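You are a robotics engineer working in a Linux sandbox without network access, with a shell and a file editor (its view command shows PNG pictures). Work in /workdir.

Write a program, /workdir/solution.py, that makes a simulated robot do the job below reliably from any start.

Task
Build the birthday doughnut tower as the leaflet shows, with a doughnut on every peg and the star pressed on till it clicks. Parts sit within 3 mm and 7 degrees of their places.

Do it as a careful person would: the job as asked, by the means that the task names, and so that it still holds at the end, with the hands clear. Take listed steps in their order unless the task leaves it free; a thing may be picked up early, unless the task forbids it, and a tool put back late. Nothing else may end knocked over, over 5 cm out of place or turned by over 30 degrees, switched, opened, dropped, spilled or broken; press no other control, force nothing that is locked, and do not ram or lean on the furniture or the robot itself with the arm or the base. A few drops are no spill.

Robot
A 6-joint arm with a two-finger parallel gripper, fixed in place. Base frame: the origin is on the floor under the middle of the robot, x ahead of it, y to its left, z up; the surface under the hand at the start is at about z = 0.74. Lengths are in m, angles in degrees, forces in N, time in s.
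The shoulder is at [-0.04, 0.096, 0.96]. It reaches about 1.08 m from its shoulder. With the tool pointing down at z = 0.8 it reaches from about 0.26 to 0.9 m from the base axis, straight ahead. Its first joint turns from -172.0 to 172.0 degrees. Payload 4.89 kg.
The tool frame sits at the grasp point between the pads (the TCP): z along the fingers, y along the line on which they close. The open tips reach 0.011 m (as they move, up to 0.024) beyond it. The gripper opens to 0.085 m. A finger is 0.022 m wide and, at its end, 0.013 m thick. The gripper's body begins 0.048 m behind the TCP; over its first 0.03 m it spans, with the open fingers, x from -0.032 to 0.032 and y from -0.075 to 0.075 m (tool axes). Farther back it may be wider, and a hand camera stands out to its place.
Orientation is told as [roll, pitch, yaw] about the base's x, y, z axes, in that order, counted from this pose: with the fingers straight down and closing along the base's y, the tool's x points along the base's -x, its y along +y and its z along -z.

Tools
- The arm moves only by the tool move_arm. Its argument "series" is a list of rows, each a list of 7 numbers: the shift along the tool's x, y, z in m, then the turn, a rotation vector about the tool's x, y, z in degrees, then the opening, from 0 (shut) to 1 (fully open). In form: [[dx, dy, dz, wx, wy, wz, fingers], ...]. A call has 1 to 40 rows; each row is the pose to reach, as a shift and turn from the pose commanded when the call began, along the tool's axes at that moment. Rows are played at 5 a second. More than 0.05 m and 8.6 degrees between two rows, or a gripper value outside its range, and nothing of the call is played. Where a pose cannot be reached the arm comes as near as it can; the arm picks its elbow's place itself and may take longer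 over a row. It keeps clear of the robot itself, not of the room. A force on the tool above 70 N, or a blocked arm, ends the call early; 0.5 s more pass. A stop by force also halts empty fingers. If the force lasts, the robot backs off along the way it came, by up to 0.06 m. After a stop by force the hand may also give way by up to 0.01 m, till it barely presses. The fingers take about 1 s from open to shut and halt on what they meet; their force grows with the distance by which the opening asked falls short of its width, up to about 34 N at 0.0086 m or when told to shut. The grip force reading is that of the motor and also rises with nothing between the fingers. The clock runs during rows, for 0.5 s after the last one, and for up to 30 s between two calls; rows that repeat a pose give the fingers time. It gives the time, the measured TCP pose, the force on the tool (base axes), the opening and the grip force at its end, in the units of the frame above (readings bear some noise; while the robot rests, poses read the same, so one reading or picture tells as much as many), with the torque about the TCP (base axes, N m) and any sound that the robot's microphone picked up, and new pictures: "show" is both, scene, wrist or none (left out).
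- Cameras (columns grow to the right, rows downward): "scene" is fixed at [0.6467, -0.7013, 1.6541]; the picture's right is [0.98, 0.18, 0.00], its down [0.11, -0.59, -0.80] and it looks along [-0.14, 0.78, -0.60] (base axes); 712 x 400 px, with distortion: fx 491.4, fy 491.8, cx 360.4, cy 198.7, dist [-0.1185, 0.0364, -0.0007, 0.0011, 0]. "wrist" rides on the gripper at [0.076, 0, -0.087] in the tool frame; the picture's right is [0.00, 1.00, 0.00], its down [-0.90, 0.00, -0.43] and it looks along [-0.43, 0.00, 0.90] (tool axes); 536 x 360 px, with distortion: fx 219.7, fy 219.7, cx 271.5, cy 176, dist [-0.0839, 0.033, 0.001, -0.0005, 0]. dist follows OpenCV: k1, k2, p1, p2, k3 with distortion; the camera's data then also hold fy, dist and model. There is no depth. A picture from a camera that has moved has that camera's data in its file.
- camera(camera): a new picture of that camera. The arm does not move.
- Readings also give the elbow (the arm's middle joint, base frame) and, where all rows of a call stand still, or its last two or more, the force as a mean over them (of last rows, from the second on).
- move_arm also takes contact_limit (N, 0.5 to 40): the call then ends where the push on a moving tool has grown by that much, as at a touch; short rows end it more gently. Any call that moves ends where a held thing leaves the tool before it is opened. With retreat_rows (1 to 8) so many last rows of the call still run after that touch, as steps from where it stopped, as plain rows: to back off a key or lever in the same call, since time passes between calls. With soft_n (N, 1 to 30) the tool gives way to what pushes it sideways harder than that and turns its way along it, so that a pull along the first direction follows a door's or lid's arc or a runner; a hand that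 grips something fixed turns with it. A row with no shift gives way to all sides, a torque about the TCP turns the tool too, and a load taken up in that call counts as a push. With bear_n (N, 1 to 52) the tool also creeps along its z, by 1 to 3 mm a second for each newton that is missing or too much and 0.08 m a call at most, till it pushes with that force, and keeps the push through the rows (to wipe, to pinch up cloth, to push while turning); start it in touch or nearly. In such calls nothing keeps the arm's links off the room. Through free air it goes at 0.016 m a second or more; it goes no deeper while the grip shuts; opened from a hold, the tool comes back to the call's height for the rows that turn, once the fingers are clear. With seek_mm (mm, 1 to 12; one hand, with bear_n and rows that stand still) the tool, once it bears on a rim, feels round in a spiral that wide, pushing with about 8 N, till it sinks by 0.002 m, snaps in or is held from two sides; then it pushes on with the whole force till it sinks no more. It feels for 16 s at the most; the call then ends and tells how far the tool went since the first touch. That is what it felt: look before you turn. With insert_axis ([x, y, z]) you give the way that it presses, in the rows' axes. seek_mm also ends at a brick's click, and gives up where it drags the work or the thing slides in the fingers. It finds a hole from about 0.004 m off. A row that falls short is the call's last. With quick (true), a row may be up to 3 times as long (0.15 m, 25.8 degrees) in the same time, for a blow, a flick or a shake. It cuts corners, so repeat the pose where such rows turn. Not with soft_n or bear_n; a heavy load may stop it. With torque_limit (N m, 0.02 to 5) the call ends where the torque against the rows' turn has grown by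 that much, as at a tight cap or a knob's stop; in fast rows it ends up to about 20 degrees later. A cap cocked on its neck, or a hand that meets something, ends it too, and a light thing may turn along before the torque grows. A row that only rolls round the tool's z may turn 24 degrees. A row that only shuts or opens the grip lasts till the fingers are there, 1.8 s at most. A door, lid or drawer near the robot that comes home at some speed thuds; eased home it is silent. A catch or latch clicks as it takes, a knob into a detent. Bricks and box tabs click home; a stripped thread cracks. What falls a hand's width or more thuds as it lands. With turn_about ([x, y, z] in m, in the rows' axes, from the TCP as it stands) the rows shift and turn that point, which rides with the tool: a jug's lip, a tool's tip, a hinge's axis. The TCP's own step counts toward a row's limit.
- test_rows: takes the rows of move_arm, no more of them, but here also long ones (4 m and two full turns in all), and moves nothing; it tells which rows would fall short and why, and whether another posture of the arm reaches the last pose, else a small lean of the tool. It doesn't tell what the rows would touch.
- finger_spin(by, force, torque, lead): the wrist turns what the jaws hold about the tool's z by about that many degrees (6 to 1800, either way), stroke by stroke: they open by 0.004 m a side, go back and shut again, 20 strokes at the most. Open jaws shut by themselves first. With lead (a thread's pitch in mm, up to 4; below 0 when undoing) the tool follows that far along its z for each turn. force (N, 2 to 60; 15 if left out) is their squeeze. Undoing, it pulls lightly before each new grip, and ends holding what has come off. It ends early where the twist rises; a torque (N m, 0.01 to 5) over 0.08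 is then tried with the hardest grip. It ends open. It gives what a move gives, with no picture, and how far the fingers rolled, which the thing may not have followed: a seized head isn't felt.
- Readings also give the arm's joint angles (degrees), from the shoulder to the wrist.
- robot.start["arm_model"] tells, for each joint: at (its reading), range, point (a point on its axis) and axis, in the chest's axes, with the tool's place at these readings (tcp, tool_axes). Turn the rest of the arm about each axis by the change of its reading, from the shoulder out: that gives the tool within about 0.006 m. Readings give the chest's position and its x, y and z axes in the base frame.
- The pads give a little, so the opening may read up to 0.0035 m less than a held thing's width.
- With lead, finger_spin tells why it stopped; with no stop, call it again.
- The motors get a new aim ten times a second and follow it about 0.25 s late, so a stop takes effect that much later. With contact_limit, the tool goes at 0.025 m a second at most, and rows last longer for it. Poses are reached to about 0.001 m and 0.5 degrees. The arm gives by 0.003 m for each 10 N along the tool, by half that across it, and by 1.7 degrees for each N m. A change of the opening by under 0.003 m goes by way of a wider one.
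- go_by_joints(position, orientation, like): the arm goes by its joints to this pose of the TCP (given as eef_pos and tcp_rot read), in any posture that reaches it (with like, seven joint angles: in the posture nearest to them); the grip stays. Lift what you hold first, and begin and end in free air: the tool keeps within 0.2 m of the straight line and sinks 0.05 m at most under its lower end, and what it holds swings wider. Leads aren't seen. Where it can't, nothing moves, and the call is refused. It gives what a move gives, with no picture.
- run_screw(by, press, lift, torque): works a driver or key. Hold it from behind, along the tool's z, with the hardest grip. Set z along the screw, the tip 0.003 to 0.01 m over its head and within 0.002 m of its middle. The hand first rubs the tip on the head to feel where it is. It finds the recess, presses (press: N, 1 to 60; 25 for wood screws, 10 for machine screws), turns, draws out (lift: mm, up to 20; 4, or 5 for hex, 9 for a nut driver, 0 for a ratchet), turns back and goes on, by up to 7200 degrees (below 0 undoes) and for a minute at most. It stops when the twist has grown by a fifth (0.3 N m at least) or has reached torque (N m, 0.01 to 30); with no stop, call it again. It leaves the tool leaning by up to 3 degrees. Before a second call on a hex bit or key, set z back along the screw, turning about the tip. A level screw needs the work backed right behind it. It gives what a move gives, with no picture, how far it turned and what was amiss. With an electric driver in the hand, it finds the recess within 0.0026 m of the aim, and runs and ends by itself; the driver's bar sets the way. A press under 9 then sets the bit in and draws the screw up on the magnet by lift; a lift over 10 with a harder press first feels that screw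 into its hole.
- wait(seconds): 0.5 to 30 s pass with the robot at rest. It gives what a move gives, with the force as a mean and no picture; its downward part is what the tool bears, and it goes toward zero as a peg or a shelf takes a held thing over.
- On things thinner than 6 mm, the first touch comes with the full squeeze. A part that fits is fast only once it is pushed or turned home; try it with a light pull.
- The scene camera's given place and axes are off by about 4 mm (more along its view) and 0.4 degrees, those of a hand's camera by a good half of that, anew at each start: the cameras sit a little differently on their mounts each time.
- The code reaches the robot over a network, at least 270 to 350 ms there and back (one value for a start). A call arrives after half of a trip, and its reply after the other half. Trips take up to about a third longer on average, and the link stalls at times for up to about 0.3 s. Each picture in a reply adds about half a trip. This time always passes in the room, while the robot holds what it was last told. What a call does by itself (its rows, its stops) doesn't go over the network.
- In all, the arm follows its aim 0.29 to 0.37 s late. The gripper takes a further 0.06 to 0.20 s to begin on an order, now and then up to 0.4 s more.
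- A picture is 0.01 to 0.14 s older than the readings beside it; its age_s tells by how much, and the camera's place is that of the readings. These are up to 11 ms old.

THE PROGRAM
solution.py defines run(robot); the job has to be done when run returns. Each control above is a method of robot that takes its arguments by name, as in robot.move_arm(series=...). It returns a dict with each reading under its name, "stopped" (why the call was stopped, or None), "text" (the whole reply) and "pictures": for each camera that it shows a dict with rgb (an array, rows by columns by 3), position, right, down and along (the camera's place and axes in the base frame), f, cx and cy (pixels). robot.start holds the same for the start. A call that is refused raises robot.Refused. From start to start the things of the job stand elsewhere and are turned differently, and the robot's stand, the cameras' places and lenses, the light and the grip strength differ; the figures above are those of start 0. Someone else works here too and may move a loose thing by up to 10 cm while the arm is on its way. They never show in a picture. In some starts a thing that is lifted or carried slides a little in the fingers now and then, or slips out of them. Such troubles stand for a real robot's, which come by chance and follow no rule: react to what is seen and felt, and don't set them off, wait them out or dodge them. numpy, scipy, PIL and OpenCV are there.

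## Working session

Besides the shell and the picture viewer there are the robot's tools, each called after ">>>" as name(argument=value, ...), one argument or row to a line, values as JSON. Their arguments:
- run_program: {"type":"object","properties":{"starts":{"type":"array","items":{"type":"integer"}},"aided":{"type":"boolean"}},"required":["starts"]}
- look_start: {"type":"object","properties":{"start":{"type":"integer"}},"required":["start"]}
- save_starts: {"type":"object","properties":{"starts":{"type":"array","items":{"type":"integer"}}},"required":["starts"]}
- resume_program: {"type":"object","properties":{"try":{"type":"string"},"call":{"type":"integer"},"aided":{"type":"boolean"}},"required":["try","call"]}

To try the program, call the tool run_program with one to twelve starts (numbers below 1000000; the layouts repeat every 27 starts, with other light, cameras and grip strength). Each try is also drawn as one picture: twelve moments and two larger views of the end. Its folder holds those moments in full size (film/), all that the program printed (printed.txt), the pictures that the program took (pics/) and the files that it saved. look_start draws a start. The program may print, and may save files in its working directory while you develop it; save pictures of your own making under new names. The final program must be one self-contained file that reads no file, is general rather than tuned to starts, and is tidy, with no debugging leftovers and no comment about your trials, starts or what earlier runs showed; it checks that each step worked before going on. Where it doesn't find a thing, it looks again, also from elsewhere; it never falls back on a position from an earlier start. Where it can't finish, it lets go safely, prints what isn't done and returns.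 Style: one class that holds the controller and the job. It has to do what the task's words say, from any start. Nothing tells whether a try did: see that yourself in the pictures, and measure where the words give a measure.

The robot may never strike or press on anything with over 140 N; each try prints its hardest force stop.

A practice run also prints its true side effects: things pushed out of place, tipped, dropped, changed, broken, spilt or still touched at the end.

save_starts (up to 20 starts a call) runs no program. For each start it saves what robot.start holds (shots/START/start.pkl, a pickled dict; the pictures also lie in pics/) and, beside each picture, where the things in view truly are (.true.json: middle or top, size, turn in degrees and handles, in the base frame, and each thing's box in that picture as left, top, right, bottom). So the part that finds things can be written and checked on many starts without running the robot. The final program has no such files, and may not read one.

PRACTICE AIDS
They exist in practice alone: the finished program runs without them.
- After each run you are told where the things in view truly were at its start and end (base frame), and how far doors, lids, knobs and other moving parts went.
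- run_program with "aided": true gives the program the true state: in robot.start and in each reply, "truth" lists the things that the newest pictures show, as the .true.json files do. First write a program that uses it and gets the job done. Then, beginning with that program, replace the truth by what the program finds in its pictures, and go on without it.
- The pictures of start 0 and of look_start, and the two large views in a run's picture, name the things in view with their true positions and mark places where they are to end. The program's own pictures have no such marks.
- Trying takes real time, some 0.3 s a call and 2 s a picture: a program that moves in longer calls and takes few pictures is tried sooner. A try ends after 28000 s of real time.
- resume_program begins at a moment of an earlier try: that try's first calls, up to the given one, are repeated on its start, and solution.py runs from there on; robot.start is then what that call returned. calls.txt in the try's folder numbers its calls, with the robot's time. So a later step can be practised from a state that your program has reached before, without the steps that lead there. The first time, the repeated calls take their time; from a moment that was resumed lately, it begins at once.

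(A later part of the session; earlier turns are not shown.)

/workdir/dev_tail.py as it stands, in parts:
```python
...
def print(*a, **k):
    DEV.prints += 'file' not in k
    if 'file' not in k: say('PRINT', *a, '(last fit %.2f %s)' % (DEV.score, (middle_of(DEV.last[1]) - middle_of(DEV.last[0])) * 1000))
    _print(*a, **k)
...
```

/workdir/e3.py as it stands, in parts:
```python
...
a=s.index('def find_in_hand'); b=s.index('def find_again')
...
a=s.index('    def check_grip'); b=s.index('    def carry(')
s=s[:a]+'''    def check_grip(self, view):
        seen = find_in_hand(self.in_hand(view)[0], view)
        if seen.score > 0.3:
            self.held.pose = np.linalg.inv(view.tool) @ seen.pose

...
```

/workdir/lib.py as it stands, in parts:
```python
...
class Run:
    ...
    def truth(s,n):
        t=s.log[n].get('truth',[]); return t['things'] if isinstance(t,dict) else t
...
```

```bash
cd /workdir && sed -n '/^ *4[4-9][0-9] \|^ *[56][0-9][0-9] /p' runs/013_start1/dev.txt | cut -c1-200; grep -n "star" runs/013_start1/dev.txt | head -12 | cut -c1-200; cat lib.py
```

```text
440  1221   73   grip w 55.2 d [ 0.1  0.  -0.3] [ 0.  -0.3  0. ] score 0.28 
440  1221   74   tower True score 0.78 [-0.  -0.1]
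442  1227   74   lower 3 N: 0.7 [0.2 0.3] [-0.4, -1.0, 0.9]
442  1227   74   centred after 0 [0.5 0.4 0.3]
446  1234   74   sits True white 1 [ 0.7 -0.7  0.6] tilt 0 yaw -20.6 score 0.91 
452  1252   74   tower True score 0.77 [-0.   0.1]
452  1252   74   tower True score 0.72 [0.1 1.1]
452  1252   74   sits True white 0 [0.4 0.1 0.9] tilt 0 yaw -19.4 score 0.74 
452  1252   74   sits True white 1 [ 1.  -0.   0.9] tilt 0 yaw -20.0 score 0.81 
452  1252   75 plan star [615.  202.3 757.2] cost 3.9+3.4+5.9 w 18/34/60 tilts 22 75 tcp [ -0.  -20.5  11.3]
455  1261   75   standoff score 0.90 [-0.4  0.1 -0.1] 
459  1270   75   grip w 17.9 d [-0.  0. -0.] [ 0.  0. -0.] score 0.09 
462  1282   75   grip w 17.9 d [0.9 0.  0.2] [ 0.  0. -0.] score 0.07 
462  1282   75   tower True score 0.60 [-0.1  1.3]
464  1287   75   lower 3 N: 0.7 [1.4 0.6] [-0.2, -0.4, 1.1]
465  1288   75   lower 15 N: 0.1 [-0.1  0.2] [-1.0, 0.4, 13.2]
466  1290   75   lower 28 N: 3.9 [-0.1  0.5] [-0.8, 0.4, 21.9]
473  1314   76   LOCATE score 0.67 [-0.2 -0.1] [0. 0.] ERR [0.3 0.8 0.3] tilt 0/0 yaw -0.0
475  1324   76   grip w 17.9 d [-0.2  0.  -0.1] [ 0.  0. -0.] score 0.05 
475  1324   76   tower True score 0.58 [0.4 1.5]
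477  1329   76   lower 3 N: 0.8 [0.1 0.3] [-0.4, 0.1, 1.2]
478  1330   76   lower 15 N: 0.6 [-0.1  0.3] [-0.3, -0.1, 12.7]
479  1332   76   lower 28 N: 4.1 [-0.3  0.7] [-1.2, -0.2, 24.9]
486  1356   77   LOCATE score 0.68 [-0.2 -0. ] [0. 0.] ERR [0.3 0.8 0.3] tilt 0/0 yaw -0.0
486  1356   77 PRINT Setback: the star would not go into its place. (last fit 0.68 [-0.2 -0.  -0. ])
490  1373   77   grip w 17.9 d [-0.3 -0.   0.7] [-0.  -0.1 -0. ] score 0.08 
492  1377   77   lower 3 N: 9.1 [0.9 0.2] [-0.3, 0.3, 0.4]
501  1403   79 stock [497, 499, 501] [642.8 116.7] lacking {}
501  1403   79     star [642.5 116.8 756.9] tilt 96 score 0.79 
501  1403   79 plan star [642.5 116.8 756.9] cost 3.9+2.4+5.9 w 18/34/60 tilts 22 75 tcp [ -0.  -20.5  11.3]
505  1420   79   standoff score 0.86 [-0.3 -0.3  0. ] 
509  1428   79   grip w 17.8 d [-0.1 -0.   0.3] [ 0.  -0.1 -0. ] score 0.14 
512  1443   79   grip w 17.8 d [-0.1 -0.  -0. ] [ 0.   0.1 -0. ] score 0.06 
512  1443   80   tower True score 0.59 [0.8 1.4]
514  1447   80   lower 3 N: 0.3 [-1.2 -0.5] [0.5, 0.0, 1.3]
515  1449   80   lower 15 N: -0.1 [-1.5 -1.2] [-0.9, 0.4, 12.3]
516  1450   80   lower 28 N: 3.7 [-1.7 -0.4] [0.6, 0.4, 22.3]
523  1475   81   LOCATE score 0.68 [-0.3 -0. ] [0. 0.] ERR [0.3 0.8 0.3] tilt 0/0 yaw -0.0
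525  1485   81   grip w 17.8 d [ 0.5 -0.   0.1] [ 0.   0.1 -0. ] score 0.05 
525  1485   81   tower True score 0.62 [0.3 1.8]
527  1490   81   lower 3 N: 0.1 [-0.8 -0.9] [0.1, -0.2, 0.4]
528  1491   81   lower 15 N: -0.3 [-1.1 -0.9] [0.0, -0.1, 9.5]
529  1493   81   lower 28 N: 3.1 [-1.  -0.7] [-0.4, 0.4, 22.3]
536  1517   82   LOCATE score 0.68 [-0.1 -0.2] [0. 0.] ERR [0.3 0.8 0.3] tilt 0/0 yaw -0.0
536  1517   82 PRINT Setback: the star would not go into its place. (last fit 0.68 [-0.1 -0.2 -0. ])
540  1534   82   grip w 17.8 d [-0.1  0.   0.2] [-0.  -0.   0.1] score 0.22 
542  1538   82   lower 3 N: 9.5 [ 0.1 -1.1] [0.2, -0.2, 0.2]
551  1563   83 stock [547, 549, 551] [641.9 115.5] lacking {}
551  1563   83     star [640.5 117.3 757. ] tilt 96 score 0.81 
551  1563   84 plan star [640.5 117.3 757. ] cost 3.9+3.3+5.9 w 18/34/60 tilts 22 75 tcp [ -0.  -20.5  11.3]
555  1580   84   standoff score 0.85 [-0.5 -0.2 -0.1] 
559  1589   84   grip w 18.2 d [ 0.1 -0.  -0.2] [ 0. -0. -0.] score 0.10 
562  1604   84   grip w 18.2 d [0.3 0.  0.1] [ 0.   0.1 -0. ] score 0.06 
562  1604   84   tower True score 0.64 [0.5 1.2]
564  1608   84   lower 3 N: 0.2 [-0.2  0. ] [-0.9, -0.7, -0.2]
565  1609   84   lower 15 N: 0.0 [-0.1  0.1] [-0.4, 0.2, 8.3]
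566  1611   84   lower 28 N: 3.6 [-0.7 -0.1] [-0.4, 0.3, 21.6]
573  1635   85   LOCATE score 0.68 [-0.1 -0.1] [0. 0.] ERR [0.3 0.8 0.3] tilt 0/0 yaw -0.0
575  1646   86   grip w 18.2 d [0.1 0.  0. ] [-0.   0.1  0. ] score 0.06 
575  1646   86   tower True score 0.68 [0.9 1.2]
577  1650   86   lower 3 N: 0.0 [ 0.  -0.3] [0.0, 0.1, 0.8]
578  1652   86   lower 15 N: -0.2 [0.2 0.1] [-0.1, -1.3, 9.7]
579  1653   86   lower 28 N: 3.7 [-0.8  0.2] [0.7, -0.5, 19.1]
586  1678   87   LOCATE score 0.67 [-0.2 -0.1] [0. 0.] ERR [0.3 0.8 0.3] tilt 0/0 yaw -0.0
586  1678   87 PRINT Setback: the star would not go into its place. (last fit 0.67 [-0.2 -0.1 -0. ])
590  1694   87   grip w 18.2 d [-0.5 -0.   1.2] [-0. -0.  0.] score 0.27 
592  1699   87   lower 3 N: 8.6 [ 0.3 -0.1] [0.2, 0.1, 1.6]
601  1724   88 stock [597, 599, 601] [642.1 116.6] lacking {}
601  1724   88     star [642.5 117.3 757.1] tilt 97 score 0.72 
601  1724   88 plan star [642.5 117.3 757.1] cost 3.7+4.1+4.4 w 18/34/60 tilts 29 68 tcp [ -0.  -20.3  14. ]
605  1742   89   standoff score 0.83 [-0.2 -0.2  0. ] 
609  1750   89   grip w 17.7 d [ 0.2 -0.  -0.4] [ 0.  -0.1 -0. ] score 0.27 
612  1765   89   grip w 17.7 d [-1.1  0.  -0.4] [ 0.  -0.1 -0. ] score 0.03 
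612  1765   89   tower True score 0.72 [0.4 1. ]
614  1769   89   lower 3 N: 0.6 [-0.3  0.2] [-0.2, -0.5, 1.2]
615  1771   89   lower 15 N: 0.5 [-0.8  0.3] [0.1, -0.8, 13.7]
616  1772   89   lower 28 N: 4.2 [-0.4 -0.3] [-0.4, 0.2, 23.7]
623  1797   90   LOCATE score 0.73 [-0.1 -0.1] [0. 0.] ERR [0.3 0.8 0.3] tilt 0/0 yaw -0.0
625  1805   90   grip w 17.7 d [ 0.7 -0.   0.3] [ 0.  -0.  -0.1] score 0.03 
625  1805   90   tower True score 0.72 [0.9 1.4]
627  1810   90   lower 3 N: 0.3 [-0.6  0.3] [0.0, 0.2, 1.9]
628  1811   90 HEARD snap
628  1811   90   lower 15 N: -0.4 [-0.3 -0.3] [-1.4, 0.2, 11.8]
629  1814   90 HEARD pop
632  1819   90   sits True star 0 [ 0.7 -0.8  1.6] tilt 0 yaw 4.9 score 0.88 
638  1841   91   tower True score 0.70 [-0.  -0.1]
638  1841   91   tower True score 0.72 [0.  0.1]
638  1841   91   sits True star 0 [ 0.4 -1.8  1.8] tilt 0 yaw 3.7 score 0.67 
638  1841   91 PRINT The tower is built, and the star has clicked. (last fit 0.67 [-0.  -0.1  0. ])
639  1843   91 END
5: 25    76   40     star [632.1 339.9 757.2] tilt 76 score 0.84 
10: 31   125   43     star [632.8 340.  758.5] tilt 78 score 0.59 
22: 53   186   46 plan star [632.8 340.  758.5] NONE
23: 53   186   46 plan star [632.8 340.  758.5] cost 3.9+1.7+0.6 w 18/34/27 tilts 6 21 tcp [ 0.  20.5 11.3]
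180:352   991   67     star [614.7 202.3 756.8] tilt 96 score 0.81 
194:380  1076   71     star [615.  202.3 757.2] tilt 96 score 0.87 
230:452  1252   75 plan star [615.  202.3 757.2] cost 3.9+3.4+5.9 w 18/34/60 tilts 22 75 tcp [ -0.  -20.5  11.3]
245:486  1356   77 PRINT Setback: the star would not go into its place. (last fit 0.68 [-0.2 -0.  -0. ])
249:501  1403   79     star [642.5 116.8 756.9] tilt 96 score 0.79 
250:501  1403   79 plan star [642.5 116.8 756.9] cost 3.9+2.4+5.9 w 18/34/60 tilts 22 75 tcp [ -0.  -20.5  11.3]
265:536  1517   82 PRINT Setback: the star would not go into its place. (last fit 0.68 [-0.1 -0.2 -0. ])
269:551  1563   83     star [640.5 117.3 757. ] tilt 96 score 0.81 
import glob,pickle,time,sys,json,os
exec(compile(''.join(open(f).read() for f in sorted(glob.glob('/workdir/src/[a-f]_*.py'))),'/workdir/v/all.py','exec'))
open('/workdir/v/all.py','w').write(''.join(open(f).read() for f in sorted(glob.glob('/workdir/src/[a-f]_*.py'))))
from geo import truth
np.set_printoptions(precision=2,suppress=True,linewidth=160)
def toolpose(o):
    H=shift(o['eef_pos']); H[:3,:3]=Rotation.from_euler('xyz',o['tcp_rot'],degrees=True).as_matrix(); return H@FINGERS_DOWN
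def mk(o,gain=np.ones(3,np.float32),mount=np.eye(4)):
    c=o['pictures']['wrist']
    if 'eef_pos' in o: T=toolpose(o)
    else:
        P=shift(c['position']);P[:3,:3]=np.array([c['right'],c['down'],c['along']]).T
        T=P@np.linalg.inv(shift(CAMERA_AT)@turn(0,-25.5,0)@turn(0,0,90))
    return make_view(c,gain,mount,T,o.get('width',.085))
def draw(v,things,size=None,at=None,z=3,others=()):
    im=cv2.resize((v.rgb*(.75+.25*v.clear[...,None])).clip(0,255).astype(np.uint8)[...,::-1],None,fx=z,fy=z,interpolation=cv2.INTER_CUBIC)
    for t in things:
        for p,(P,N) in outline(v,t,silhouettes(v,others)).items():
            for q in project(v,P): cv2.circle(im,tuple(((q+.5)*z-.5).round().astype(int)),1,(0,255,0),-1)
    if size:
        c=(project(v,middle_of(things[0]) if at is None else at)+.5)*z
        im=cv2.getRectSubPix(im,(size,size),tuple(map(float,c)))
    return im
def sheet(T,n,name='v/a.png'):
    T=list(T)+[T[0]*0]*(-len(T)%n);cv2.imwrite('/workdir/'+name,np.vstack([np.hstack(T[i:i+n]) for i in range(0,len(T),n)]))
def log6(s): return pickle.load(open(f'/workdir/runs/006_start{s}/log.pkl','rb'))['log']
NAME={'round tower base':'base','star topper':'star'}
def kind_of(t): return NAME.get(t['name'],t['name'].replace(' doughnut',''))
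def cmp(f,T):
    c=[t for t in T if kind_of(t)==f.kind]
    if not c: return None
    h=np.vstack([p.points for p in SOLIDS[f.kind]])[:,2].max()
    ctr=f.pose[:3,3]+f.pose[:3,2]*h/2
    t=min(c,key=lambda t:np.linalg.norm(ctr-t['centre']))
    return (ctr-t['centre'])*1000,tilt_of(f.pose),t['tilt'],wrap(yaw_of(f.pose)-t['yaw'],90)
def chartpic(b,views):
    ch=b.chart;im=blend(ch,.748,views,lambda v:v.rgb,8).clip(0,255).astype(np.uint8)[...,::-1].copy()
    im[b.relief>.01]=(0,200,200)
    px=lambda P:((P[:,:2]-ch.origin)/ch.cell).round().astype(np.int32)
    for s in b.room[:-1]: cv2.polylines(im,[cv2.convexHull(px(s.points))],True,(255,0,0),1)
    for t in b.things:
        cv2.polylines(im,[cv2.convexHull(px(corners_of(t)))],True,(0,255,0) if t.score>.55 else (0,0,255),1)
    cv2.polylines(im,[px(apply(b.table,np.array([[0,-1.,0],[0,1,0]])))],False,(0,0,255),1)
    M=cv2.getRotationMatrix2D((360,360),-45,1);return cv2.warpAffine(im,M,(720,720))[220:620][::-1]
class Run:
    def __init__(s,name):
        s.dir=f'/workdir/runs/{name}'; d=pickle.load(open(s.dir+'/dev.pkl','rb')); s.log,s.snaps,s.state=d['log'],d['snaps'],d['state']
        s.pic=dict(zip([n for n,o in s.log.items() if 'wrist' in o['pictures']][::-1],sorted(glob.glob(s.dir+'/pics/*_wrist.png'),key=lambda f:-int(os.path.basename(f).split('_')[0]))))
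    def view(s,n):
        o=s.log[n]; c=dict(o['pictures']['wrist']); c['rgb']=cv2.imread(s.pic[n])[...,::-1].copy()
        v=make_view(c,s.state['gain'],s.state['mount'],toolpose(o),o['width']); v.n=n; return v
    def truth(s,n):
        t=s.log[n].get('truth',[]); return t['things'] if isinstance(t,dict) else t
    def builder(s,n):
        b=TowerBuilder.__new__(TowerBuilder); vars(b).update(s.state); vars(b).update(s.snaps[n]); b.tried=[]
        b.things=[moved(t,t.pose) for t in b.things]; b.held=b.held and moved(b.held,b.held.pose)
        for t in b.things+([b.held] if b.held else []): t.solids=SOLIDS[t.kind]
        return b
```

View /workdir/runs/013_start1/film.png

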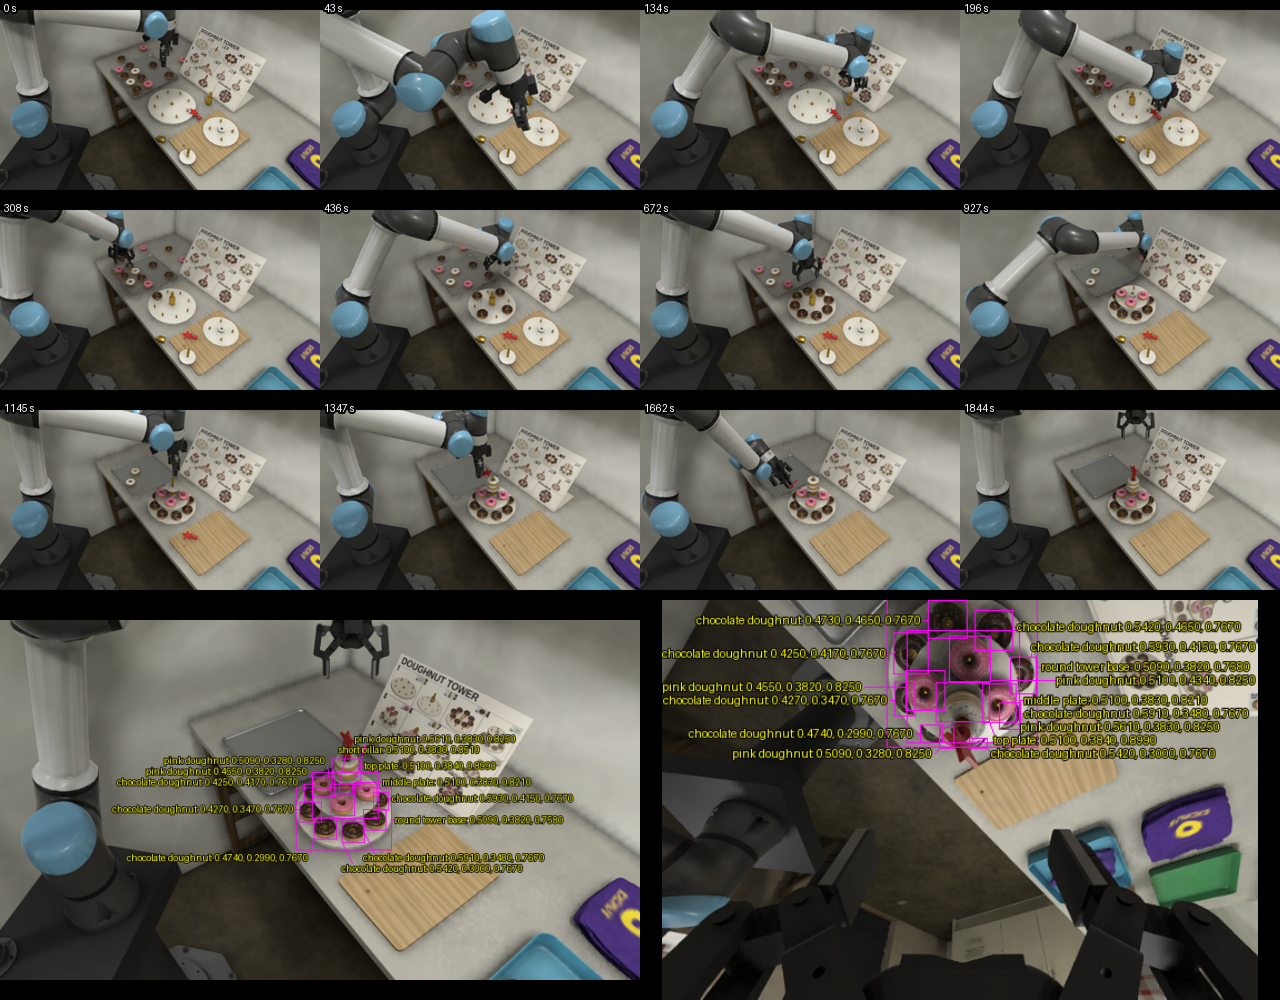

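```bash
cd /workdir && for s in 5 8 11 20 18 24 2 4 12 21 7; do echo "== $s"; tail -16 runs/013_start$s/dev.txt | grep -E "plan|lower|HEARD|sits.*star|grip" | cut -c1-160; done; echo; grep -A14 "plan star" runs/010_start0/dev.txt | tail -16 | cut -c1-160;  grep -A14 "plan star" runs/012_start13/dev.txt | tail -16 | cut -c1-160
```

```text
== 5
476  1303   73 plan star [701.5 169.2 785.9] cost 0.0+0.0+0.6 w 6/22/15 tilts 0 0 tcp [ 0.   0.  58.4]
483  1323   73   grip w 6.0 d [0.  0.  0.9] [-0.   0.1  0. ] score 0.30 
485  1329   73   grip w 6.0 d [ 0. -0.  0.] [-0.  0. -0.] score 0.23 
487  1333   73 HEARD snap
487  1333   73   lower 3 N: -0.4 [ 0.2 -0.5] [0.0, 0.7, 0.2]
488  1335   73   lower 15 N: -0.5 [ 0.3 -0.4] [-1.0, 0.1, 6.3]
492  1342   73   sits True star 0 [-0.4 -0.2  0.3] tilt 0 yaw 0.1 score 0.50 
498  1361   74   sits True star 0 [-0.1 -0.2  0.1] tilt 0 yaw 0.1 score 0.68 
== 8
470  1284   69 plan star [704.8 532.7 776.7] cost 0.0+0.1+0.6 w 6/22/15 tilts 0 0 tcp [ 0.   0.  58.4]
477  1302   70   grip w 6.3 d [-0.  -0.  -0.1] [ 0. -0.  0.] score 0.21 
479  1308   70   grip w 6.3 d [-0. -0. -0.] [-0. -0. -0.] score 0.23 
481  1312   70 HEARD snap
481  1312   70   lower 3 N: 0.1 [ 0.4 -0.4] [-0.1, 0.7, 2.1]
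482  1314   70   lower 15 N: 0.1 [ 0.6 -0.4] [0.0, 0.0, 8.4]
486  1321   70   sits True star 0 [-0.1 -0.6 -0.3] tilt 0 yaw -0.2 score 0.44 
492  1342   71   sits True star 0 [ 0.1 -0.7  0.1] tilt 0 yaw -0.3 score 0.66 
== 11
488  1329   71 plan star [639.7 500.5 776.3] cost 0.0+0.2+0.6 w 6/22/15 tilts 0 0 tcp [ 0.   0.  58.4]
496  1352   71   grip w 6.1 d [-0.  -0.  -0.3] [ 0.  -0.2  0. ] score 0.25 
498  1361   71   grip w 6.1 d [-0.   0.  -1.4] [ 0.  -0.1  0. ] score 0.16 
500  1365   72 HEARD snap
500  1365   72   lower 3 N: 1.4 [0.3 0.2] [-0.6, 0.2, 0.2]
501  1367   72   lower 15 N: 1.3 [ 0.5 -0.2] [-0.8, 0.2, 10.8]
505  1374   72   sits True star 0 [-1.   0.2  0.2] tilt 0 yaw 0.2 score 0.48 
511  1394   72   sits True star 0 [-1.5 -0.1 -0.1] tilt 0 yaw -0.3 score 0.64 
== 20
454  1257   70 plan star [689.1 232.7 785.6] cost 0.0+0.1+0.6 w 6/22/15 tilts 0 0 tcp [ 0.   0.  58.4]
462  1280   70   grip w 6.2 d [-0.  -0.  -0.3] [-0.  -0.2  0. ] score 0.24 
464  1286   70   grip w 6.2 d [-0.  0.  0.] [ 0. -0.  0.] score 0.28 
466  1290   70 HEARD snap
466  1290   70   lower 3 N: 0.5 [-0.7 -0.7] [0.2, -0.4, -0.8]
467  1292   70   lower 15 N: 0.4 [-0.3 -0.4] [-1.2, 0.5, 8.4]
471  1299   70   sits True star 0 [-0.6  1.1 -0.5] tilt 0 yaw 0.3 score 0.45 
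477  1319   71   sits True star 0 [-0.1  0.7  0.1] tilt 0 yaw 0.0 score 0.68 
== 18
510  1345   74 plan star [404.8 205.5 775.7] cost 0.0+0.1+0.6 w 6/22/15 tilts 0 0 tcp [ 0.   0.  58.4]
517  1364   74   grip w 5.9 d [-0.   0.  -0.5] [-0.  0. -0.] score 0.25 
519  1372   74   grip w 5.9 d [0.  0.  0.8] [-0.  0.  0.] score 0.29 
521  1376   74 HEARD snap
521  1376   74   lower 3 N: -0.6 [-0.1  0. ] [1.5, 0.3, 0.1]
522  1377   74   lower 15 N: -0.7 [0.1 0.2] [-0.5, -1.1, 7.2]
526  1384   74   sits True star 0 [ 1.  -0.7 -0.9] tilt 0 yaw -0.4 score 0.48 
532  1403   75   sits True star 0 [ 0.9 -0.7 -0.3] tilt 0 yaw 0.2 score 0.65 
== 24
453  1239   73 plan star [398.3 340.7 776.2] cost 0.0+0.2+0.6 w 6/22/15 tilts 0 0 tcp [ 0.   0.  58.4]
461  1262   74   grip w 6.1 d [0.  0.  7.5] [ 0.   0.1 -0. ] score 0.55 
463  1268   74   grip w 6.1 d [-0.  -0.  -0.1] [ 0. -0. -0.] score 0.23 
465  1273   74 HEARD snap
465  1273   74   lower 3 N: 0.2 [0.2 0.3] [-0.2, 1.1, -0.1]
466  1274   74   lower 15 N: 0.2 [0.4 0.4] [-0.7, 0.1, 5.8]
470  1282   74   sits True star 0 [-0.5  0.4 -0.6] tilt 0 yaw 0.1 score 0.43 
476  1301   75   sits True star 0 [0.4 0.5 0.2] tilt 0 yaw 0.2 score 0.64 
== 2
487  1389   78 plan star [927.6  99.9 777. ] cost 0.0+0.3+0.6 w 6/22/15 tilts 0 0 tcp [ 0.   0.  58.4]
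494  1410   78   grip w 6.1 d [-0.   0.  -0.6] [-0.  -0.1  0. ] score 0.26 
496  1418   79   grip w 6.1 d [-0.  0. -0.] [ 0. -0. -0.] score 0.25 
498  1422   79 HEARD snap
498  1422   79   lower 3 N: 1.4 [ 0.2 -0. ] [0.4, 0.2, -0.5]
499  1424   79   lower 15 N: 1.0 [0.5 0.1] [-0.3, -0.8, 7.8]
503  1431   79   sits True star 0 [-0.3  0.6  0.2] tilt 0 yaw 0.0 score 0.44 
509  1452   80   sits True star 0 [-0.1  0.9  0.1] tilt 0 yaw -0.2 score 0.66 
== 4
482  1358   75 plan star [515.8 107.4 785.4] cost 0.0+0.1+0.6 w 6/22/15 tilts 0 0 tcp [ 0.   0.  58.4]
489  1377   76   grip w 5.9 d [0.  0.  0.1] [0.  0.1 0. ] score 0.31 
491  1384   76   grip w 5.9 d [0.  0.  0.2] [ 0.  0. -0.] score 0.29 
493  1388   76 HEARD snap
493  1388   76   lower 3 N: 4.3 [-0.8  0.7] [0.7, -0.7, -0.5]
494  1389   76   lower 6 N: 4.3 [-0.7  0.8] [-0.5, 0.3, 0.9]
495  1391   76   lower 15 N: 4.3 [-0.3  1.2] [-0.3, 0.3, 1.4]
499  1398   76   sits True star 0 [-1.2  0.6  0.4] tilt 0 yaw 0.3 score 0.51 
505  1417   77   sits True star 0 [-1.2  0.2  0.1] tilt 0 yaw 0.0 score 0.68 
== 12
472  1264   65 plan star [695.3 291.3 776.3] cost 0.0+0.1+0.6 w 6/22/15 tilts 0 0 tcp [ 0.   0.  58.4]
480  1286   65   grip w 6.1 d [-0.  -0.   0.1] [-0. -0. -0.] score 0.26 
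482  1293   65   grip w 6.1 d [0.  0.  0.8] [-0.   0.1  0. ] score 0.26 
484  1298   65 HEARD snap
484  1298   65   lower 3 N: -0.6 [ 0.2 -0.5] [-0.3, -0.2, -0.6]
485  1299   65   lower 15 N: -0.9 [ 0.1 -0.3] [-0.5, 0.0, 6.6]
489  1306   65   sits True star 0 [ 0.3 -0.1 -0.7] tilt 0 yaw 0.4 score 0.43 
495  1326   66   sits True star 0 [ 0.6 -0.3 -0.2] tilt 0 yaw -0.1 score 0.64 
== 21
418  1150   66 plan star [607.  243.4 784.7] cost 0.0+0.0+0.6 w 6/22/15 tilts 0 0 tcp [ 0.   0.  58.4]
425  1170   66   grip w 5.9 d [ 0.  -0.   0.5] [ 0.   0.1 -0. ] score 0.30 
427  1176   66   grip w 5.9 d [-0.  -0.  -0.3] [-0. -0.  0.] score 0.23 
429  1180   66 HEARD snap
429  1180   66   lower 3 N: -0.7 [1.1 0.3] [-1.0, 0.5, 0.5]
430  1182   66   lower 15 N: -0.8 [1.3 0.5] [0.0, -0.7, 5.5]
434  1190   66   sits True star 0 [-0.3 -0.6 -0.6] tilt 0 yaw 0.6 score 0.48 
440  1209   67   sits True star 0 [-0.5 -0.8 -0.5] tilt 0 yaw 0.3 score 0.61 
== 7
460  1202   63 plan star [679.8 104.1 785.2] cost 0.0+0.2+0.6 w 6/22/15 tilts 0 0 tcp [ 0.   0.  58.4]
468  1226   63   grip w 5.9 d [-0.   0.   0.1] [-0.  -0.2  0. ] score 0.20 
470  1233   64   grip w 5.9 d [-0.   0.   0.2] [ 0. -0.  0.] score 0.21 
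472  1237   64 HEARD snap
472  1237   64   lower 3 N: -0.1 [0.1 0.1] [1.1, 0.1, -0.7]
473  1239   64   lower 15 N: -0.1 [0.3 0.2] [-0.1, 0.1, 6.9]
477  1246   64   sits True star 0 [-0.3  0.2 -0.8] tilt 0 yaw -0.3 score 0.53 
483  1266   64   sits True star 0 [-0.4 -0.2 -0.2] tilt 0 yaw -0.1 score 0.65 

517  1406   78 stock [513, 515, 517] [456.  258.4] lacking {}
517  1406   78     star [438.4 176.  753.4] tilt 106 score 0.81 
517  1406   78 plan star [438.4 176.  753.4] cost 4.0+0.9+5.0 w 18/29/60 tilts 17 90 tcp [-5.2 19.2 11. ]
520  1419   78   standoff score 0.85 [ 0.6 -0.  -0.3] 
524  1428   78   grip w 18.1 d [ 0.3  0.5 -0.2] [ 0.  -0.2 -0. ] score 0.64 
526  1438   79   grip w 18.1 d [-1.2  0.1  0.5] [-0.  -0.4 -0.1] score 0.66 
526  1438   79   tower True score 0.93 [1.2 0.8]
528  1443   79 HEARD snap
528  1443   79   lower 3 N: -1.5 [ 0.2 -0.3] [-0.4, 0.1, 0.3]
529  1444   79   lower 15 N: -1.6 [ 0.2 -0.3] [1.0, 1.1, 5.5]
533  1451   79   sits True star 0 [-0.3  1.9 -2.9] tilt 0 yaw -1.1 score 0.72 
540  1478   79   tower True score 0.75 [0.2 0.2]
540  1478   80   tower True score 0.86 [-0. -0.]
540  1478   80   sits True star 0 [-0.   0.  -0.1] tilt 0 yaw -0.9 score 0.64 
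540  1478   80 PRINT The tower is built, and the star has clicked. (last fit 0.64 [0.3 0.1 0.1])
541  1481   80 END
561  1558   96   lower 15 N: 14.2 [0.3 0.5] [0.2, 0.3, 2.4]
--
632  1754  108 plan star [212.9 617.2 751.3] cost 4.0+1.9+3.6 w 18/29/27 tilts 8 90 tcp [ 0.  19.9 11. ]
636  1774  108   standoff score 0.72 [-0.2 -0.5 -0.1] 
640  1783  108   grip w 17.9 d [ 0.3 -0.   0.7] [ 0.   0.3 -0.1] score 0.70 
642  1794  108   grip w 17.9 d [ 0.1 -0.  -0.3] [-0.  -0.6  0. ] score 0.78 
642  1794  108   tower True score 0.53 [ 1.4 -0.6]
644  1798  108 HEARD snap
644  1798  108   lower 3 N: -0.7 [-0.1 -0.6] [-0.2, -0.7, -0.9]
645  1800  108   lower 15 N: -0.9 [-0.2 -0.7] [1.1, 0.9, 8.3]
649  1808  108   sits True star 0 [-1.5  2.1 -2.7] tilt 0 yaw 0.1 score 0.78 
656  1835  109   tower True score 0.61 [0.5 0.2]
656  1835  109   tower True score 0.74 [ 0.3 -0.6]
656  1835  109   sits True star 0 [-1.  -0.1 -0.3] tilt 0 yaw 0.0 score 0.61 
656  1835  109 PRINT The tower is built, and the star has clicked. (last fit 0.61 [ 0.2 -0.3  0. ])
657  1838  109 END
```

```bash
cd /workdir && cat > t21.py <<'E'
from lib import *
r=Run('013_start1')
for n in list(range(463,468))+list(range(625,633)):
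    o=r.log[n]; a=o['args']
    print(n,o['t'],np.array(o['eef_pos'])*1000,np.array(o['tcp_rot']),o['wrist_force'],o['ft_torque'],o['width'],o.get('heard'),o['stopped'],len(a['series']),a.get('contact_limit'),np.round(a['series'][-1][6]*85))
print(r.log[629]['text'])
print(r.truth(638)[0]); print([ (t['name'],t['centre'],t['tilt'],t['yaw']) for t in r.truth(638) if 'star' in t['name']])
for n in r.log:
    T=r.truth(n)
    s=[(t['centre'],t['tilt'],t['yaw']) for t in T if 'star' in t['name']]
    if s and n>440: print(n,s)
E
OMP_NUM_THREADS=1 python t21.py
```

```text
463 1284.2 [495.2 368.7 957.6] [  0.7 -75.   44.3] [0.4, -0.2, -0.4] [0.01, 0.01, 0.01] 0.0179 None None 2 None 0.0
464 1286.6 [496.2 369.  940.9] [  0.9 -75.   44.1] [-0.2, -0.4, 1.1] [0.05, 0.01, 0.04] 0.0179 None stopped in row 8: the force on the tool changed by as much as was asked; the commanded pose now lies on the row's line, as far along as the tool got 8 3 0.0
465 1288.2 [494.6 368.5 940. ] [  0.2 -75.8  44.9] [-1.0, 0.4, 13.2] [0.19, -0.18, 0.0] 0.0179 None None 3 15 0.0
466 1289.8 [494.5 368.7 939.6] [ -0.4 -76.3  45.5] [-0.8, 0.4, 21.9] [0.34, -0.3, -0.03] 0.0179 None None 3 28 0.0
467 1292.0 [495.7 369.2 961. ] [  0.8 -74.9  44.3] [0.0, 0.7, 0.2] [-0.02, 0.02, -0.01] 0.0179 None None 6 None 0.0
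625 1805.2 [495.2 368.4 963.8] [  1.3 -67.6  43.8] [-0.4, 0.6, 0.2] [0.04, 0.02, -0.02] 0.0177 None None 2 None 0.0
626 1807.0 [493.9 369.3 959.2] [  0.2 -67.3  44.8] [0.6, 0.1, -0.9] [0.02, 0.01, -0.01] 0.0177 None None 2 None 0.0
627 1809.5 [494.5 369.  943.8] [  0.3 -67.3  44.8] [0.0, 0.2, 1.9] [0.06, 0.01, 0.0] 0.0177 None stopped in row 8: the force on the tool changed by as much as was asked; the commanded pose now lies on the row's line, as far along as the tool got 8 3 0.0
628 1811.2 [494.7 368.3 942.8] [  0.1 -68.   45. ] [-1.4, 0.2, 11.8] [0.2, -0.08, 0.02] 0.0177 snap None 3 15 0.0
629 1813.5 [494.5 368.1 942.9] [  0.  -68.1  45.1] [0.1, 0.4, 1.0] [0.02, 0.0, -0.01] 0.0603 pop None 1 None 60.0
630 1815.3 [494.9 369.7 958.3] [ -0.3 -67.4  45.4] [-0.9, 1.1, 1.0] [0.02, 0.0, 0.01] 0.0603 None None 4 None 60.0
631 1817.4 [ 492.9  371.2 1024.1] [ -0.3 -67.4  45.4] [-0.3, -0.1, 0.0] [0.0, 0.0, -0.01] 0.0603 None None 5 None 60.0
632 1818.7 [ 492.9  371.2 1024. ] [ -0.3 -67.4  45.4] [0.3, 0.5, 0.2] [0.01, 0.03, -0.01] 0.0603 None None 2 None 60.0
t: 1813.5
eef_pos: [0.4945, 0.3681, 0.9429]
tcp_rot: [0.0, -68.1, 45.1]
wrist_force: [0.1, 0.4, 1.0]
mean force: [-0.06, -0.01, 0.66]
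ft_torque: [0.02, 0.0, -0.01]
width: 0.0603
grip_force: 0.0
joint angles: [14.4, 29.8, 0.0, 140.5, 235.3, 61.7, -12.4]
elbow: [0.2654, 0.0553, 1.3284]
joints allow a turn about the tool's z of: [180.0, -160.0]
chest position: [-0.0001, 0.0001, 0.9599]
chest axes: [[1.0, 0.0, 0.0], [0.0, 1.0, 0.0], [0.0, 0.0, 1.0]]
heard: pop
{'name': 'round tower base', 'centre': [0.509, 0.382, 0.758], 'size': [0.248, 0.248, 0.036], 'yaw': -45.0, 'tilt': 0, 'foot_top_z': [0.74, 0.776]}
[]
```

```bash
cd /workdir && echo 20; sed -n '/^1[1-6][0-9] /p' runs/013_start20/dev.txt | cut -c1-170; echo 24; sed -n '/^1[7-9][0-9] /p' runs/013_start24/dev.txt | cut -c1-170; echo 4; sed -n '/^1[0-3][0-9] /p' runs/013_start4/dev.txt | cut -c1-170
```

```text
20
111   353   46   grip w 53.9 d [ 0.  -0.   0.3] [-0.  -0.2  0. ] score 0.16 ERR [ 0.2  0.  -0.1] tilt 0/0
111   353   46   tower True score 0.80 [0.2 0.4]
113   358   46   lower 3 N: -1.4 [0.6 0.3] [0.6, 0.2, 0.3]
113   358   46   centred after 0 [ 0.1  0.1 -0.7]
117   365   46   sits True chocolate 2 [ 0.2 -0.6 -0.6] tilt 0 yaw -19.7 score 0.79 ERR [ 0.1 -0.  -0.2] tilt 0/0
123   385   47 stock [119, 121, 123] [237.3 753.9] lacking {}
123   385   47     pink [155.8 688.2 752.6] tilt 0 score 0.85 ERR [-0.2  0.2  1.3] tilt 0/0
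123   385   47     chocolate [348.6 743.  755.9] tilt 0 score 0.72 ERR [-0.4  1.   0.5] tilt 0/0
123   385   47     chocolate [237.  754.6 752.2] tilt 0 score 0.71 ERR [-1.   0.6  0.8] tilt 0/0
123   385   47 plan chocolate [237.  754.6 752.2] cost 0.0+0.1+0.0 w 55/71/64 tilts 0 0 tcp [ 0.   0.  24.7]
126   395   47   standoff score 0.63 [ 0.9 -0.6 -0.5] ERR [-0.   0.   0.3] tilt 1/0
128   402   47 PRINT Setback: the fingers met something on the way to the chocolate. (last fit 0.63 [ 0.9 -0.6 -0.5])
134   419   47 stock [130, 132, 134] [237.  754.6] lacking {}
134   419   47     pink [155.7 688.2 752.6] tilt 0 score 0.87 ERR [-0.3  0.2  1.3] tilt 0/0
134   419   47     chocolate [348.4 742.9 756. ] tilt 0 score 0.72 ERR [-0.6  0.9  0.6] tilt 0/0
134   419   47     chocolate [236.9 754.5 752.3] tilt 0 score 0.71 ERR [-1.1  0.5  1. ] tilt 0/0
134   419   47 plan chocolate [236.9 754.5 752.3] cost 0.0+0.1+0.0 w 55/71/64 tilts 0 0 tcp [ 0.   0.  24.7]
137   427   47   standoff score 0.69 [ 0.2  0.1 -1.3] ERR [-0.9  0.7 -0.3] tilt 1/0
141   436   48   grip w 55.2 d [-0.1  0.  -0.9] [-0.   0.6  0. ] score 0.08 ERR [-1.   0.1  0.4] tilt 0/0
143   444   48   grip w 54.3 d [0.1 0.  0.8] [-0.  -0.5  0. ] score 0.21 ERR [-0.9  0.7  0.7] tilt 0/0
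143   444   48   tower True score 0.71 [ 0.1 -0.2]
145   448   48   lower 3 N: -0.4 [ 0.5 -0.9] [0.1, -0.1, 1.4]
146   450   48   centred after 1 [ 0.4 -0.   0.6]
150   456   48   sits True chocolate 6 [ 0.1 -0.1 -1.6] tilt 0 yaw -21.1 score 0.80 ERR [ 0.6  0.9 -1.2] tilt 0/0
150   456   48 plan chocolate [527.8 619.6 755.6] cost 0.0+0.2+0.0 w 55/71/64 tilts 0 0 tcp [ 0.   0.  24.7]
153   465   48   standoff score 0.75 [-0.   0.1 -0.6] ERR [-0.3  0.7 -0.4] tilt 1/0
155   471   48 PRINT Setback: the fingers met something on the way to the chocolate. (last fit 0.75 [-0.   0.1 -0.6])
161   490   49 stock [157, 159, 161] [527.8 619.6] lacking {}
161   490   49     pink [451.7 534.3 756.6] tilt 0 score 0.92 ERR [-0.3  0.3  1.3] tilt 0/0
161   490   49     pink [475.4 671.1 757. ] tilt 0 score 0.84 ERR [-0.6  0.1  1.6] tilt 0/0
161   490   49     chocolate [490.9 594.6 756.3] tilt 0 score 0.78 ERR [-0.1  0.6  1. ] tilt 0/0
161   490   49 plan chocolate [490.9 594.6 756.3] cost 0.0+0.2+0.0 w 55/71/64 tilts 0 0 tcp [ 0.   0.  24.7]
165   503   50   standoff score 0.77 [-0.   0.2 -0.6] ERR [-0.1  0.8  0.3] tilt 1/0
169   512   50   grip w 54.2 d [-0.1  0.  -0.1] [0.  0.3 0. ] score 0.15 ERR [-1.   0.3 -0.4] tilt 0/0
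24
172   502   50   sits True chocolate 3 [-0.6 -0.5  0. ] tilt 0 yaw 1.6 score 0.78 ERR [-0.3 -0.9  0.3] tilt 0/0
178   520   50 stock [174, 176, 178] [150.  942.8] lacking {}
178   520   50     white [ 59.3 881.  752.5] tilt 0 score 0.82 
178   520   50     chocolate [150.3 943.2 751.8] tilt 0 score 0.69 ERR [-0.7 -0.8  0.5] tilt 0/0
178   520   50 plan chocolate [150.3 943.2 751.8] cost 1.0+0.2+0.2 w 55/71/64 tilts 15 15 tcp [-4.1  0.  26.7]
181   529   50   standoff score 0.82 [ 0.   0.3 -0.3] ERR [-0.7 -0.5  0.2] tilt 1/0
185   538   50 PRINT Setback: the fingers did not get the chocolate. (last fit 0.82 [ 0.   0.3 -0.3])
191   554   51 stock [187, 189, 191] [150.3 943.2] lacking {}
191   554   51     white [ 59.1 880.8 752.7] tilt 0 score 0.80 
191   554   51     chocolate [122.9 883.3 751.6] tilt 0 score 0.68 ERR [-0.1  0.3  0.2] tilt 0/0
191   554   52 plan chocolate [122.9 883.3 751.6] cost 0.0+0.5+0.1 w 55/71/64 tilts 0 0 tcp [ 0.   0.  24.7]
194   566   52   standoff score 0.71 [ 0.3 -0.6 -0.4] ERR [ 0.2 -0.3 -0.2] tilt 0/0
198   575   52   grip w 54.1 d [ 0. -0. -0.] [-0.  -0.2 -0. ] score 0.09 ERR [-0.2 -0.   0.9] tilt 0/0
4
103   318   42   sits True chocolate 0 [-1.2 -0.  -0.5] tilt 0 yaw -0.2 score 0.77 ERR [ 1.2 -0.3 -0.2] tilt 0/0
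109   339   43 stock [105, 107, 109] [282.3 617.7] lacking {}
109   339   43     pink [282.6 513.3 756.5] tilt 0 score 0.86 ERR [ 0.6 -0.7  1.2] tilt 0/0
109   339   43     chocolate [226.3 732.9 755.9] tilt 0 score 0.86 ERR [ 0.3 -0.1  0.5] tilt 0/0
109   339   43     chocolate [282.6 617.9 756.4] tilt 0 score 0.79 ERR [ 0.6 -1.1  1.1] tilt 0/0
109   339   43 plan chocolate [282.6 617.9 756.4] cost 0.0+0.0+0.0 w 55/71/64 tilts 0 0 tcp [ 0.   0.  24.7]
112   349   43   standoff score 0.76 [ 0.2  0.3 -0.8] ERR [ 0.8 -0.9  0.2] tilt 1/0
116   359   43 PRINT Setback: the fingers did not get the chocolate. (last fit 0.76 [ 0.2  0.3 -0.8])
122   381   44 stock [118, 120, 122] [282.6 617.9] lacking {}
122   381   44     pink [282.6 513.6 756.3] tilt 0 score 0.88 ERR [ 0.6 -0.4  0.9] tilt 0/0
122   381   44     chocolate [226.1 732.8 755.6] tilt 0 score 0.86 ERR [ 0.1 -0.2  0.3] tilt 0/0
122   381   44     chocolate [375.7 602.5 755.9] tilt 0 score 0.80 ERR [-0.3 -0.5  0.5] tilt 0/0
122   381   45 plan chocolate [126.  670.2 756.1] cost 0.0+0.0+0.0 w 55/71/64 tilts 0 0 tcp [ 0.   0.  24.7]
125   391   45   standoff score 0.79 [-0.1  0.4 -0.8] ERR [ 0.9 -0.3 -0.1] tilt 1/0
129   401   45   grip w 55.4 d [-0.   0.  -0.8] [ 0.   0.1 -0. ] score 0.17 ERR [ 0.3  0.1 -0.2] tilt 0/0
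131   411   45   grip w 55.4 d [-0.1 -0.  -1.4] [ 0.   0.8 -0. ] score 0.10 ERR [ 0.3  0.3 -1.3] tilt 1/0
131   411   45   tower True score 0.70 [ 0.8 -0.2]
133   416   45   lower 3 N: 2.1 [-0.5  0.2] [0.1, -0.6, 0.2]
133   416   45   centred after 0 [0.2 0.5 1.1]
137   423   45   sits True chocolate 4 [-0.8 -0.1  0.4] tilt 0 yaw -20.5 score 0.81 ERR [ 0.8 -0.5  0.7] tilt 0/0
```

```bash
cd /workdir && cat > t22.py <<'E'
from lib import *
def show(name,ns,near=None):
    r=Run(name);print(name)
    for n in ns:
        o=r.log[n]; a=o['args']
        print(n,o['t'],np.array(o['eef_pos'])*1000,np.array(o['tcp_rot']),o['wrist_force'],o['ft_torque'],o['width'],o['grip_force'],o.get('heard'),(o['stopped'] or '')[:20],len(a['series']),a.get('contact_limit'),np.round(a['series'][-1][6]*85))
        if o['pictures']: print('     ',[(t['name'][:5],t['centre'],t['tilt']) for t in r.truth(n) if np.hypot(*(np.array(t['centre'])-o['eef_pos'])[:2])<.11])
if __name__=='__main__':
    show('013_start20',list(range(123,130))+list(range(150,157)))
    show('013_start24',range(178,192))
    show('013_start4',range(109,123))
E
OMP_NUM_THREADS=1 python t22.py
```

```text
013_start20
123 384.8 [270.9 743.7 838.2] [  0.2 -15.  159.9] [-0.4, 0.1, 0.3] [0.0, 0.03, -0.03] 0.0847 0.1 None  2 None 85.0
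      [('choco', [0.238, 0.754, 0.751], 0), ('choco', [0.349, 0.742, 0.755], 0)]
124 391.8 [237.1 755.  849.4] [-0.1 -0.1 33.6] [-0.8, 0.3, -0.8] [0.02, -0.02, -0.02] 0.0708 0.1 None  26 None 71.0
125 393.2 [237.1 755.  849.4] [-0.1 -0.1 33.7] [0.6, -1.0, -0.4] [0.01, -0.05, 0.0] 0.0708 0.2 None  2 None 71.0
      [('choco', [0.238, 0.754, 0.751], 0), ('pink ', [0.156, 0.688, 0.751], 0)]
126 395.1 [238.4 754.  823.6] [-0.1 -0.1 33.7] [-0.4, -0.4, 0.2] [-0.03, 0.0, 0.02] 0.0708 0.1 None  4 None 71.0
127 398.7 [239.5 754.5 767.7] [-0.2 -0.1 33.7] [0.1, 0.2, 1.5] [-0.04, -0.01, -0.01] 0.0708 0.3 None stopped in row 13: t 13 4 71.0
128 401.6 [239.6 753.7 850.2] [-0.1 -0.1 33.7] [0.9, -0.2, 0.7] [-0.03, -0.04, 0.01] 0.0708 0.0 None  10 None 71.0
129 404.9 [233.3 745.8 845.6] [-0.1 -0.1 59.9] [-0.3, 0.4, -0.1] [0.02, -0.01, -0.04] 0.0849 0.2 None  9 None 85.0
150 456.1 [606.3 444.6 866.7] [ 0.2 -0.1 20.3] [-0.5, 0.5, -0.3] [0.02, -0.01, -0.01] 0.0645 0.0 None  2 None 64.0
      [('round', [0.565, 0.364, 0.758], 0), ('long ', [0.565, 0.365, 0.799], 0), ('choco', [0.605, 0.444, 0.767], 0)]
151 461.2 [529.  619.1 853.7] [  0.3   0.  104.5] [0.0, -0.1, -0.1] [0.01, -0.01, -0.01] 0.071 0.0 None  18 None 71.0
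152 462.6 [529.  619.1 853.8] [  0.3   0.  104.5] [0.5, 0.6, -0.3] [0.0, 0.0, -0.02] 0.071 0.0 None  2 None 71.0
      [('choco', [0.528, 0.619, 0.755], 0), ('pink ', [0.476, 0.671, 0.755], 0)]
153 464.6 [528.1 620.  828.8] [ -0.2   0.1 105. ] [0.5, 0.2, -0.5] [0.01, -0.01, -0.02] 0.071 0.1 None  4 None 71.0
154 467.8 [529.4 619.6 782.6] [ -0.1   0.  105. ] [0.7, -0.5, 0.4] [0.0, 0.03, -0.01] 0.0715 0.2 None stopped in row 11: t 13 4 71.0
155 470.6 [528.3 619.3 852.5] [ -0.2   0.1 105. ] [0.2, -0.8, -0.3] [-0.01, -0.02, -0.02] 0.0712 0.0 None  9 None 71.0
156 474.5 [555.  597.9 842.5] [  0.  -15.3 139.9] [0.1, -0.6, -0.1] [-0.01, 0.05, -0.03] 0.0851 0.1 None  12 None 85.0
013_start24
178 520.3 [193.1 907.  827.8] [  0.  -30.1 139.8] [-0.1, 0.1, 0.3] [0.02, -0.01, -0.02] 0.0852 0.0 None  2 None 85.0
      [('choco', [0.151, 0.944, 0.751], 0)]
179 525.3 [150.8 939.3 852.1] [  0.2 -15.   84.3] [0.3, 0.6, -1.0] [-0.04, -0.02, -0.01] 0.071 0.1 None  15 None 71.0
180 526.6 [150.9 939.3 852.2] [  0.2 -15.   84.3] [-0.6, -0.2, 0.1] [0.03, -0.02, 0.01] 0.071 0.1 None  2 None 71.0
      [('choco', [0.151, 0.944, 0.751], 0)]
181 528.6 [150.7 939.2 826.8] [  0.2 -15.   84.3] [-0.4, -0.2, -0.7] [-0.01, 0.0, 0.02] 0.071 0.0 None  4 None 71.0
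182 532.1 [150.8 939.5 767.7] [  0.2 -15.   84.3] [-0.9, 0.1, 0.0] [0.01, 0.0, 0.01] 0.071 0.0 None  13 4 71.0
183 533.7 [150.7 939.5 767.7] [  0.2 -15.   84.3] [-0.2, -0.4, -0.8] [0.03, 0.0, -0.02] 0.049 0.0 None  1 None 49.0
184 535.2 [150.7 939.5 767.7] [  0.2 -15.   84.3] [0.1, 0.0, 0.6] [-0.01, 0.03, -0.01] 0.071 0.1 None  1 None 71.0
185 538.2 [149.9 940.1 851.8] [  0.2 -15.   84.3] [-0.1, -0.2, 0.2] [0.03, 0.01, 0.02] 0.071 0.1 None  10 None 71.0
186 542.2 [114.5 879.5 811.5] [  0.  -45.   59.8] [0.4, 0.4, 1.4] [0.0, -0.02, -0.01] 0.0854 0.1 None  13 None 85.0
187 543.6 [114.5 879.6 811.5] [  0.  -45.   59.8] [-0.3, -0.5, 0.0] [0.0, -0.02, 0.01] 0.0854 0.2 None  2 None 85.0
      [('choco', [0.123, 0.883, 0.751], 0)]
188 547.1 [144.4 908.9 839.2] [  0.1 -14.8  80.2] [0.2, 0.4, -0.4] [0.01, -0.02, 0.02] 0.0854 0.0 None  12 None 85.0
189 548.5 [144.4 908.9 839.3] [  0.1 -14.9  80.2] [0.8, 0.6, 1.2] [0.0, 0.0, 0.0] 0.0854 0.0 None  2 None 85.0
      [('choco', [0.123, 0.883, 0.751], 0)]
190 552.8 [193.7 909.1 828.8] [ -0.1 -29.9 139.8] [-0.3, 0.3, 0.0] [0.03, 0.03, 0.0] 0.0854 0.0 None  16 None 85.0
191 554.2 [193.7 909.1 828.8] [ -0.1 -29.9 139.8] [-0.2, -0.1, 0.4] [-0.02, 0.0, 0.03] 0.0854 0.1 None  2 None 85.0
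      [('choco', [0.123, 0.883, 0.751], 0)]
013_start4
109 338.8 [314.8 604.9 843.9] [ -0.2 -14.8 160. ] [0.2, -0.7, 0.0] [0.01, 0.02, -0.01] 0.0853 0.1 None  2 None 85.0
      [('choco', [0.282, 0.619, 0.755], 0), ('pink ', [0.282, 0.514, 0.755], 0)]
110 345.2 [283.4 617.  854. ] [-0.3  0.1 58.5] [-0.1, -0.3, -0.3] [0.02, 0.02, 0.03] 0.0712 0.1 None  22 None 71.0
111 346.7 [283.4 617.  854. ] [-0.2  0.1 58.5] [-0.1, 0.6, -0.3] [-0.03, 0.0, 0.01] 0.0712 0.1 None  2 None 71.0
      [('choco', [0.282, 0.619, 0.755], 0), ('pink ', [0.282, 0.514, 0.755], 0)]
112 348.8 [283.2 617.1 827.6] [-0.2  0.1 58.5] [0.2, 0.0, 0.0] [0.01, 0.02, 0.01] 0.0712 0.0 None  4 None 71.0
113 352.6 [283.  617.9 769.2] [-0.2  0.1 58.5] [0.5, 0.4, 0.3] [0.02, 0.01, -0.03] 0.0712 0.1 None  14 4 71.0
114 354.4 [283.  617.9 769.2] [-0.2  0.1 58.5] [0.9, 0.1, 0.3] [0.0, 0.0, 0.01] 0.0492 0.1 None  1 None 49.0
115 356.0 [283.  617.9 769.2] [-0.2  0.1 58.5] [0.1, 0.8, -0.1] [0.0, -0.03, 0.01] 0.0709 0.0 None  1 None 71.0
116 359.2 [283.8 618.5 854. ] [-0.2  0.1 58.5] [0.3, 0.1, -0.4] [-0.01, -0.02, -0.01] 0.0709 0.0 None  10 None 71.0
117 365.1 [257.3 640.3 844.5] [ -0.1 -14.8 -40. ] [0.4, 0.4, 0.0] [-0.03, 0.0, 0.0] 0.0851 0.1 None  22 None 85.0
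118 366.5 [257.4 640.3 844.5] [ -0.1 -14.8 -39.9] [0.1, 1.1, -0.2] [0.02, 0.02, -0.03] 0.0851 0.2 None  2 None 85.0
      [('choco', [0.226, 0.733, 0.755], 0)]
119 372.1 [278.2 609.6 848.7] [ 0.  -0.3 60.1] [-0.4, 0.0, 0.4] [-0.02, -0.01, 0.01] 0.0851 0.2 None  22 None 85.0
120 373.6 [278.1 609.6 848.7] [ 0.  -0.3 60.1] [-1.4, -0.8, -0.9] [0.01, -0.01, -0.03] 0.0851 0.1 None  2 None 85.0
      [('choco', [0.376, 0.603, 0.755], 0), ('pink ', [0.282, 0.514, 0.755], 0)]
121 379.2 [314.2 607.  844.9] [  0.1 -14.9 159.8] [0.0, 0.6, -0.1] [0.02, -0.02, -0.02] 0.0851 0.1 None  22 None 85.0
122 380.6 [314.2 607.  844.9] [  0.1 -14.9 159.8] [-0.3, -0.2, 0.2] [0.0, -0.02, -0.02] 0.0851 0.1 None  2 None 85.0
      [('choco', [0.376, 0.603, 0.755], 0), ('pink ', [0.282, 0.514, 0.755], 0)]
```

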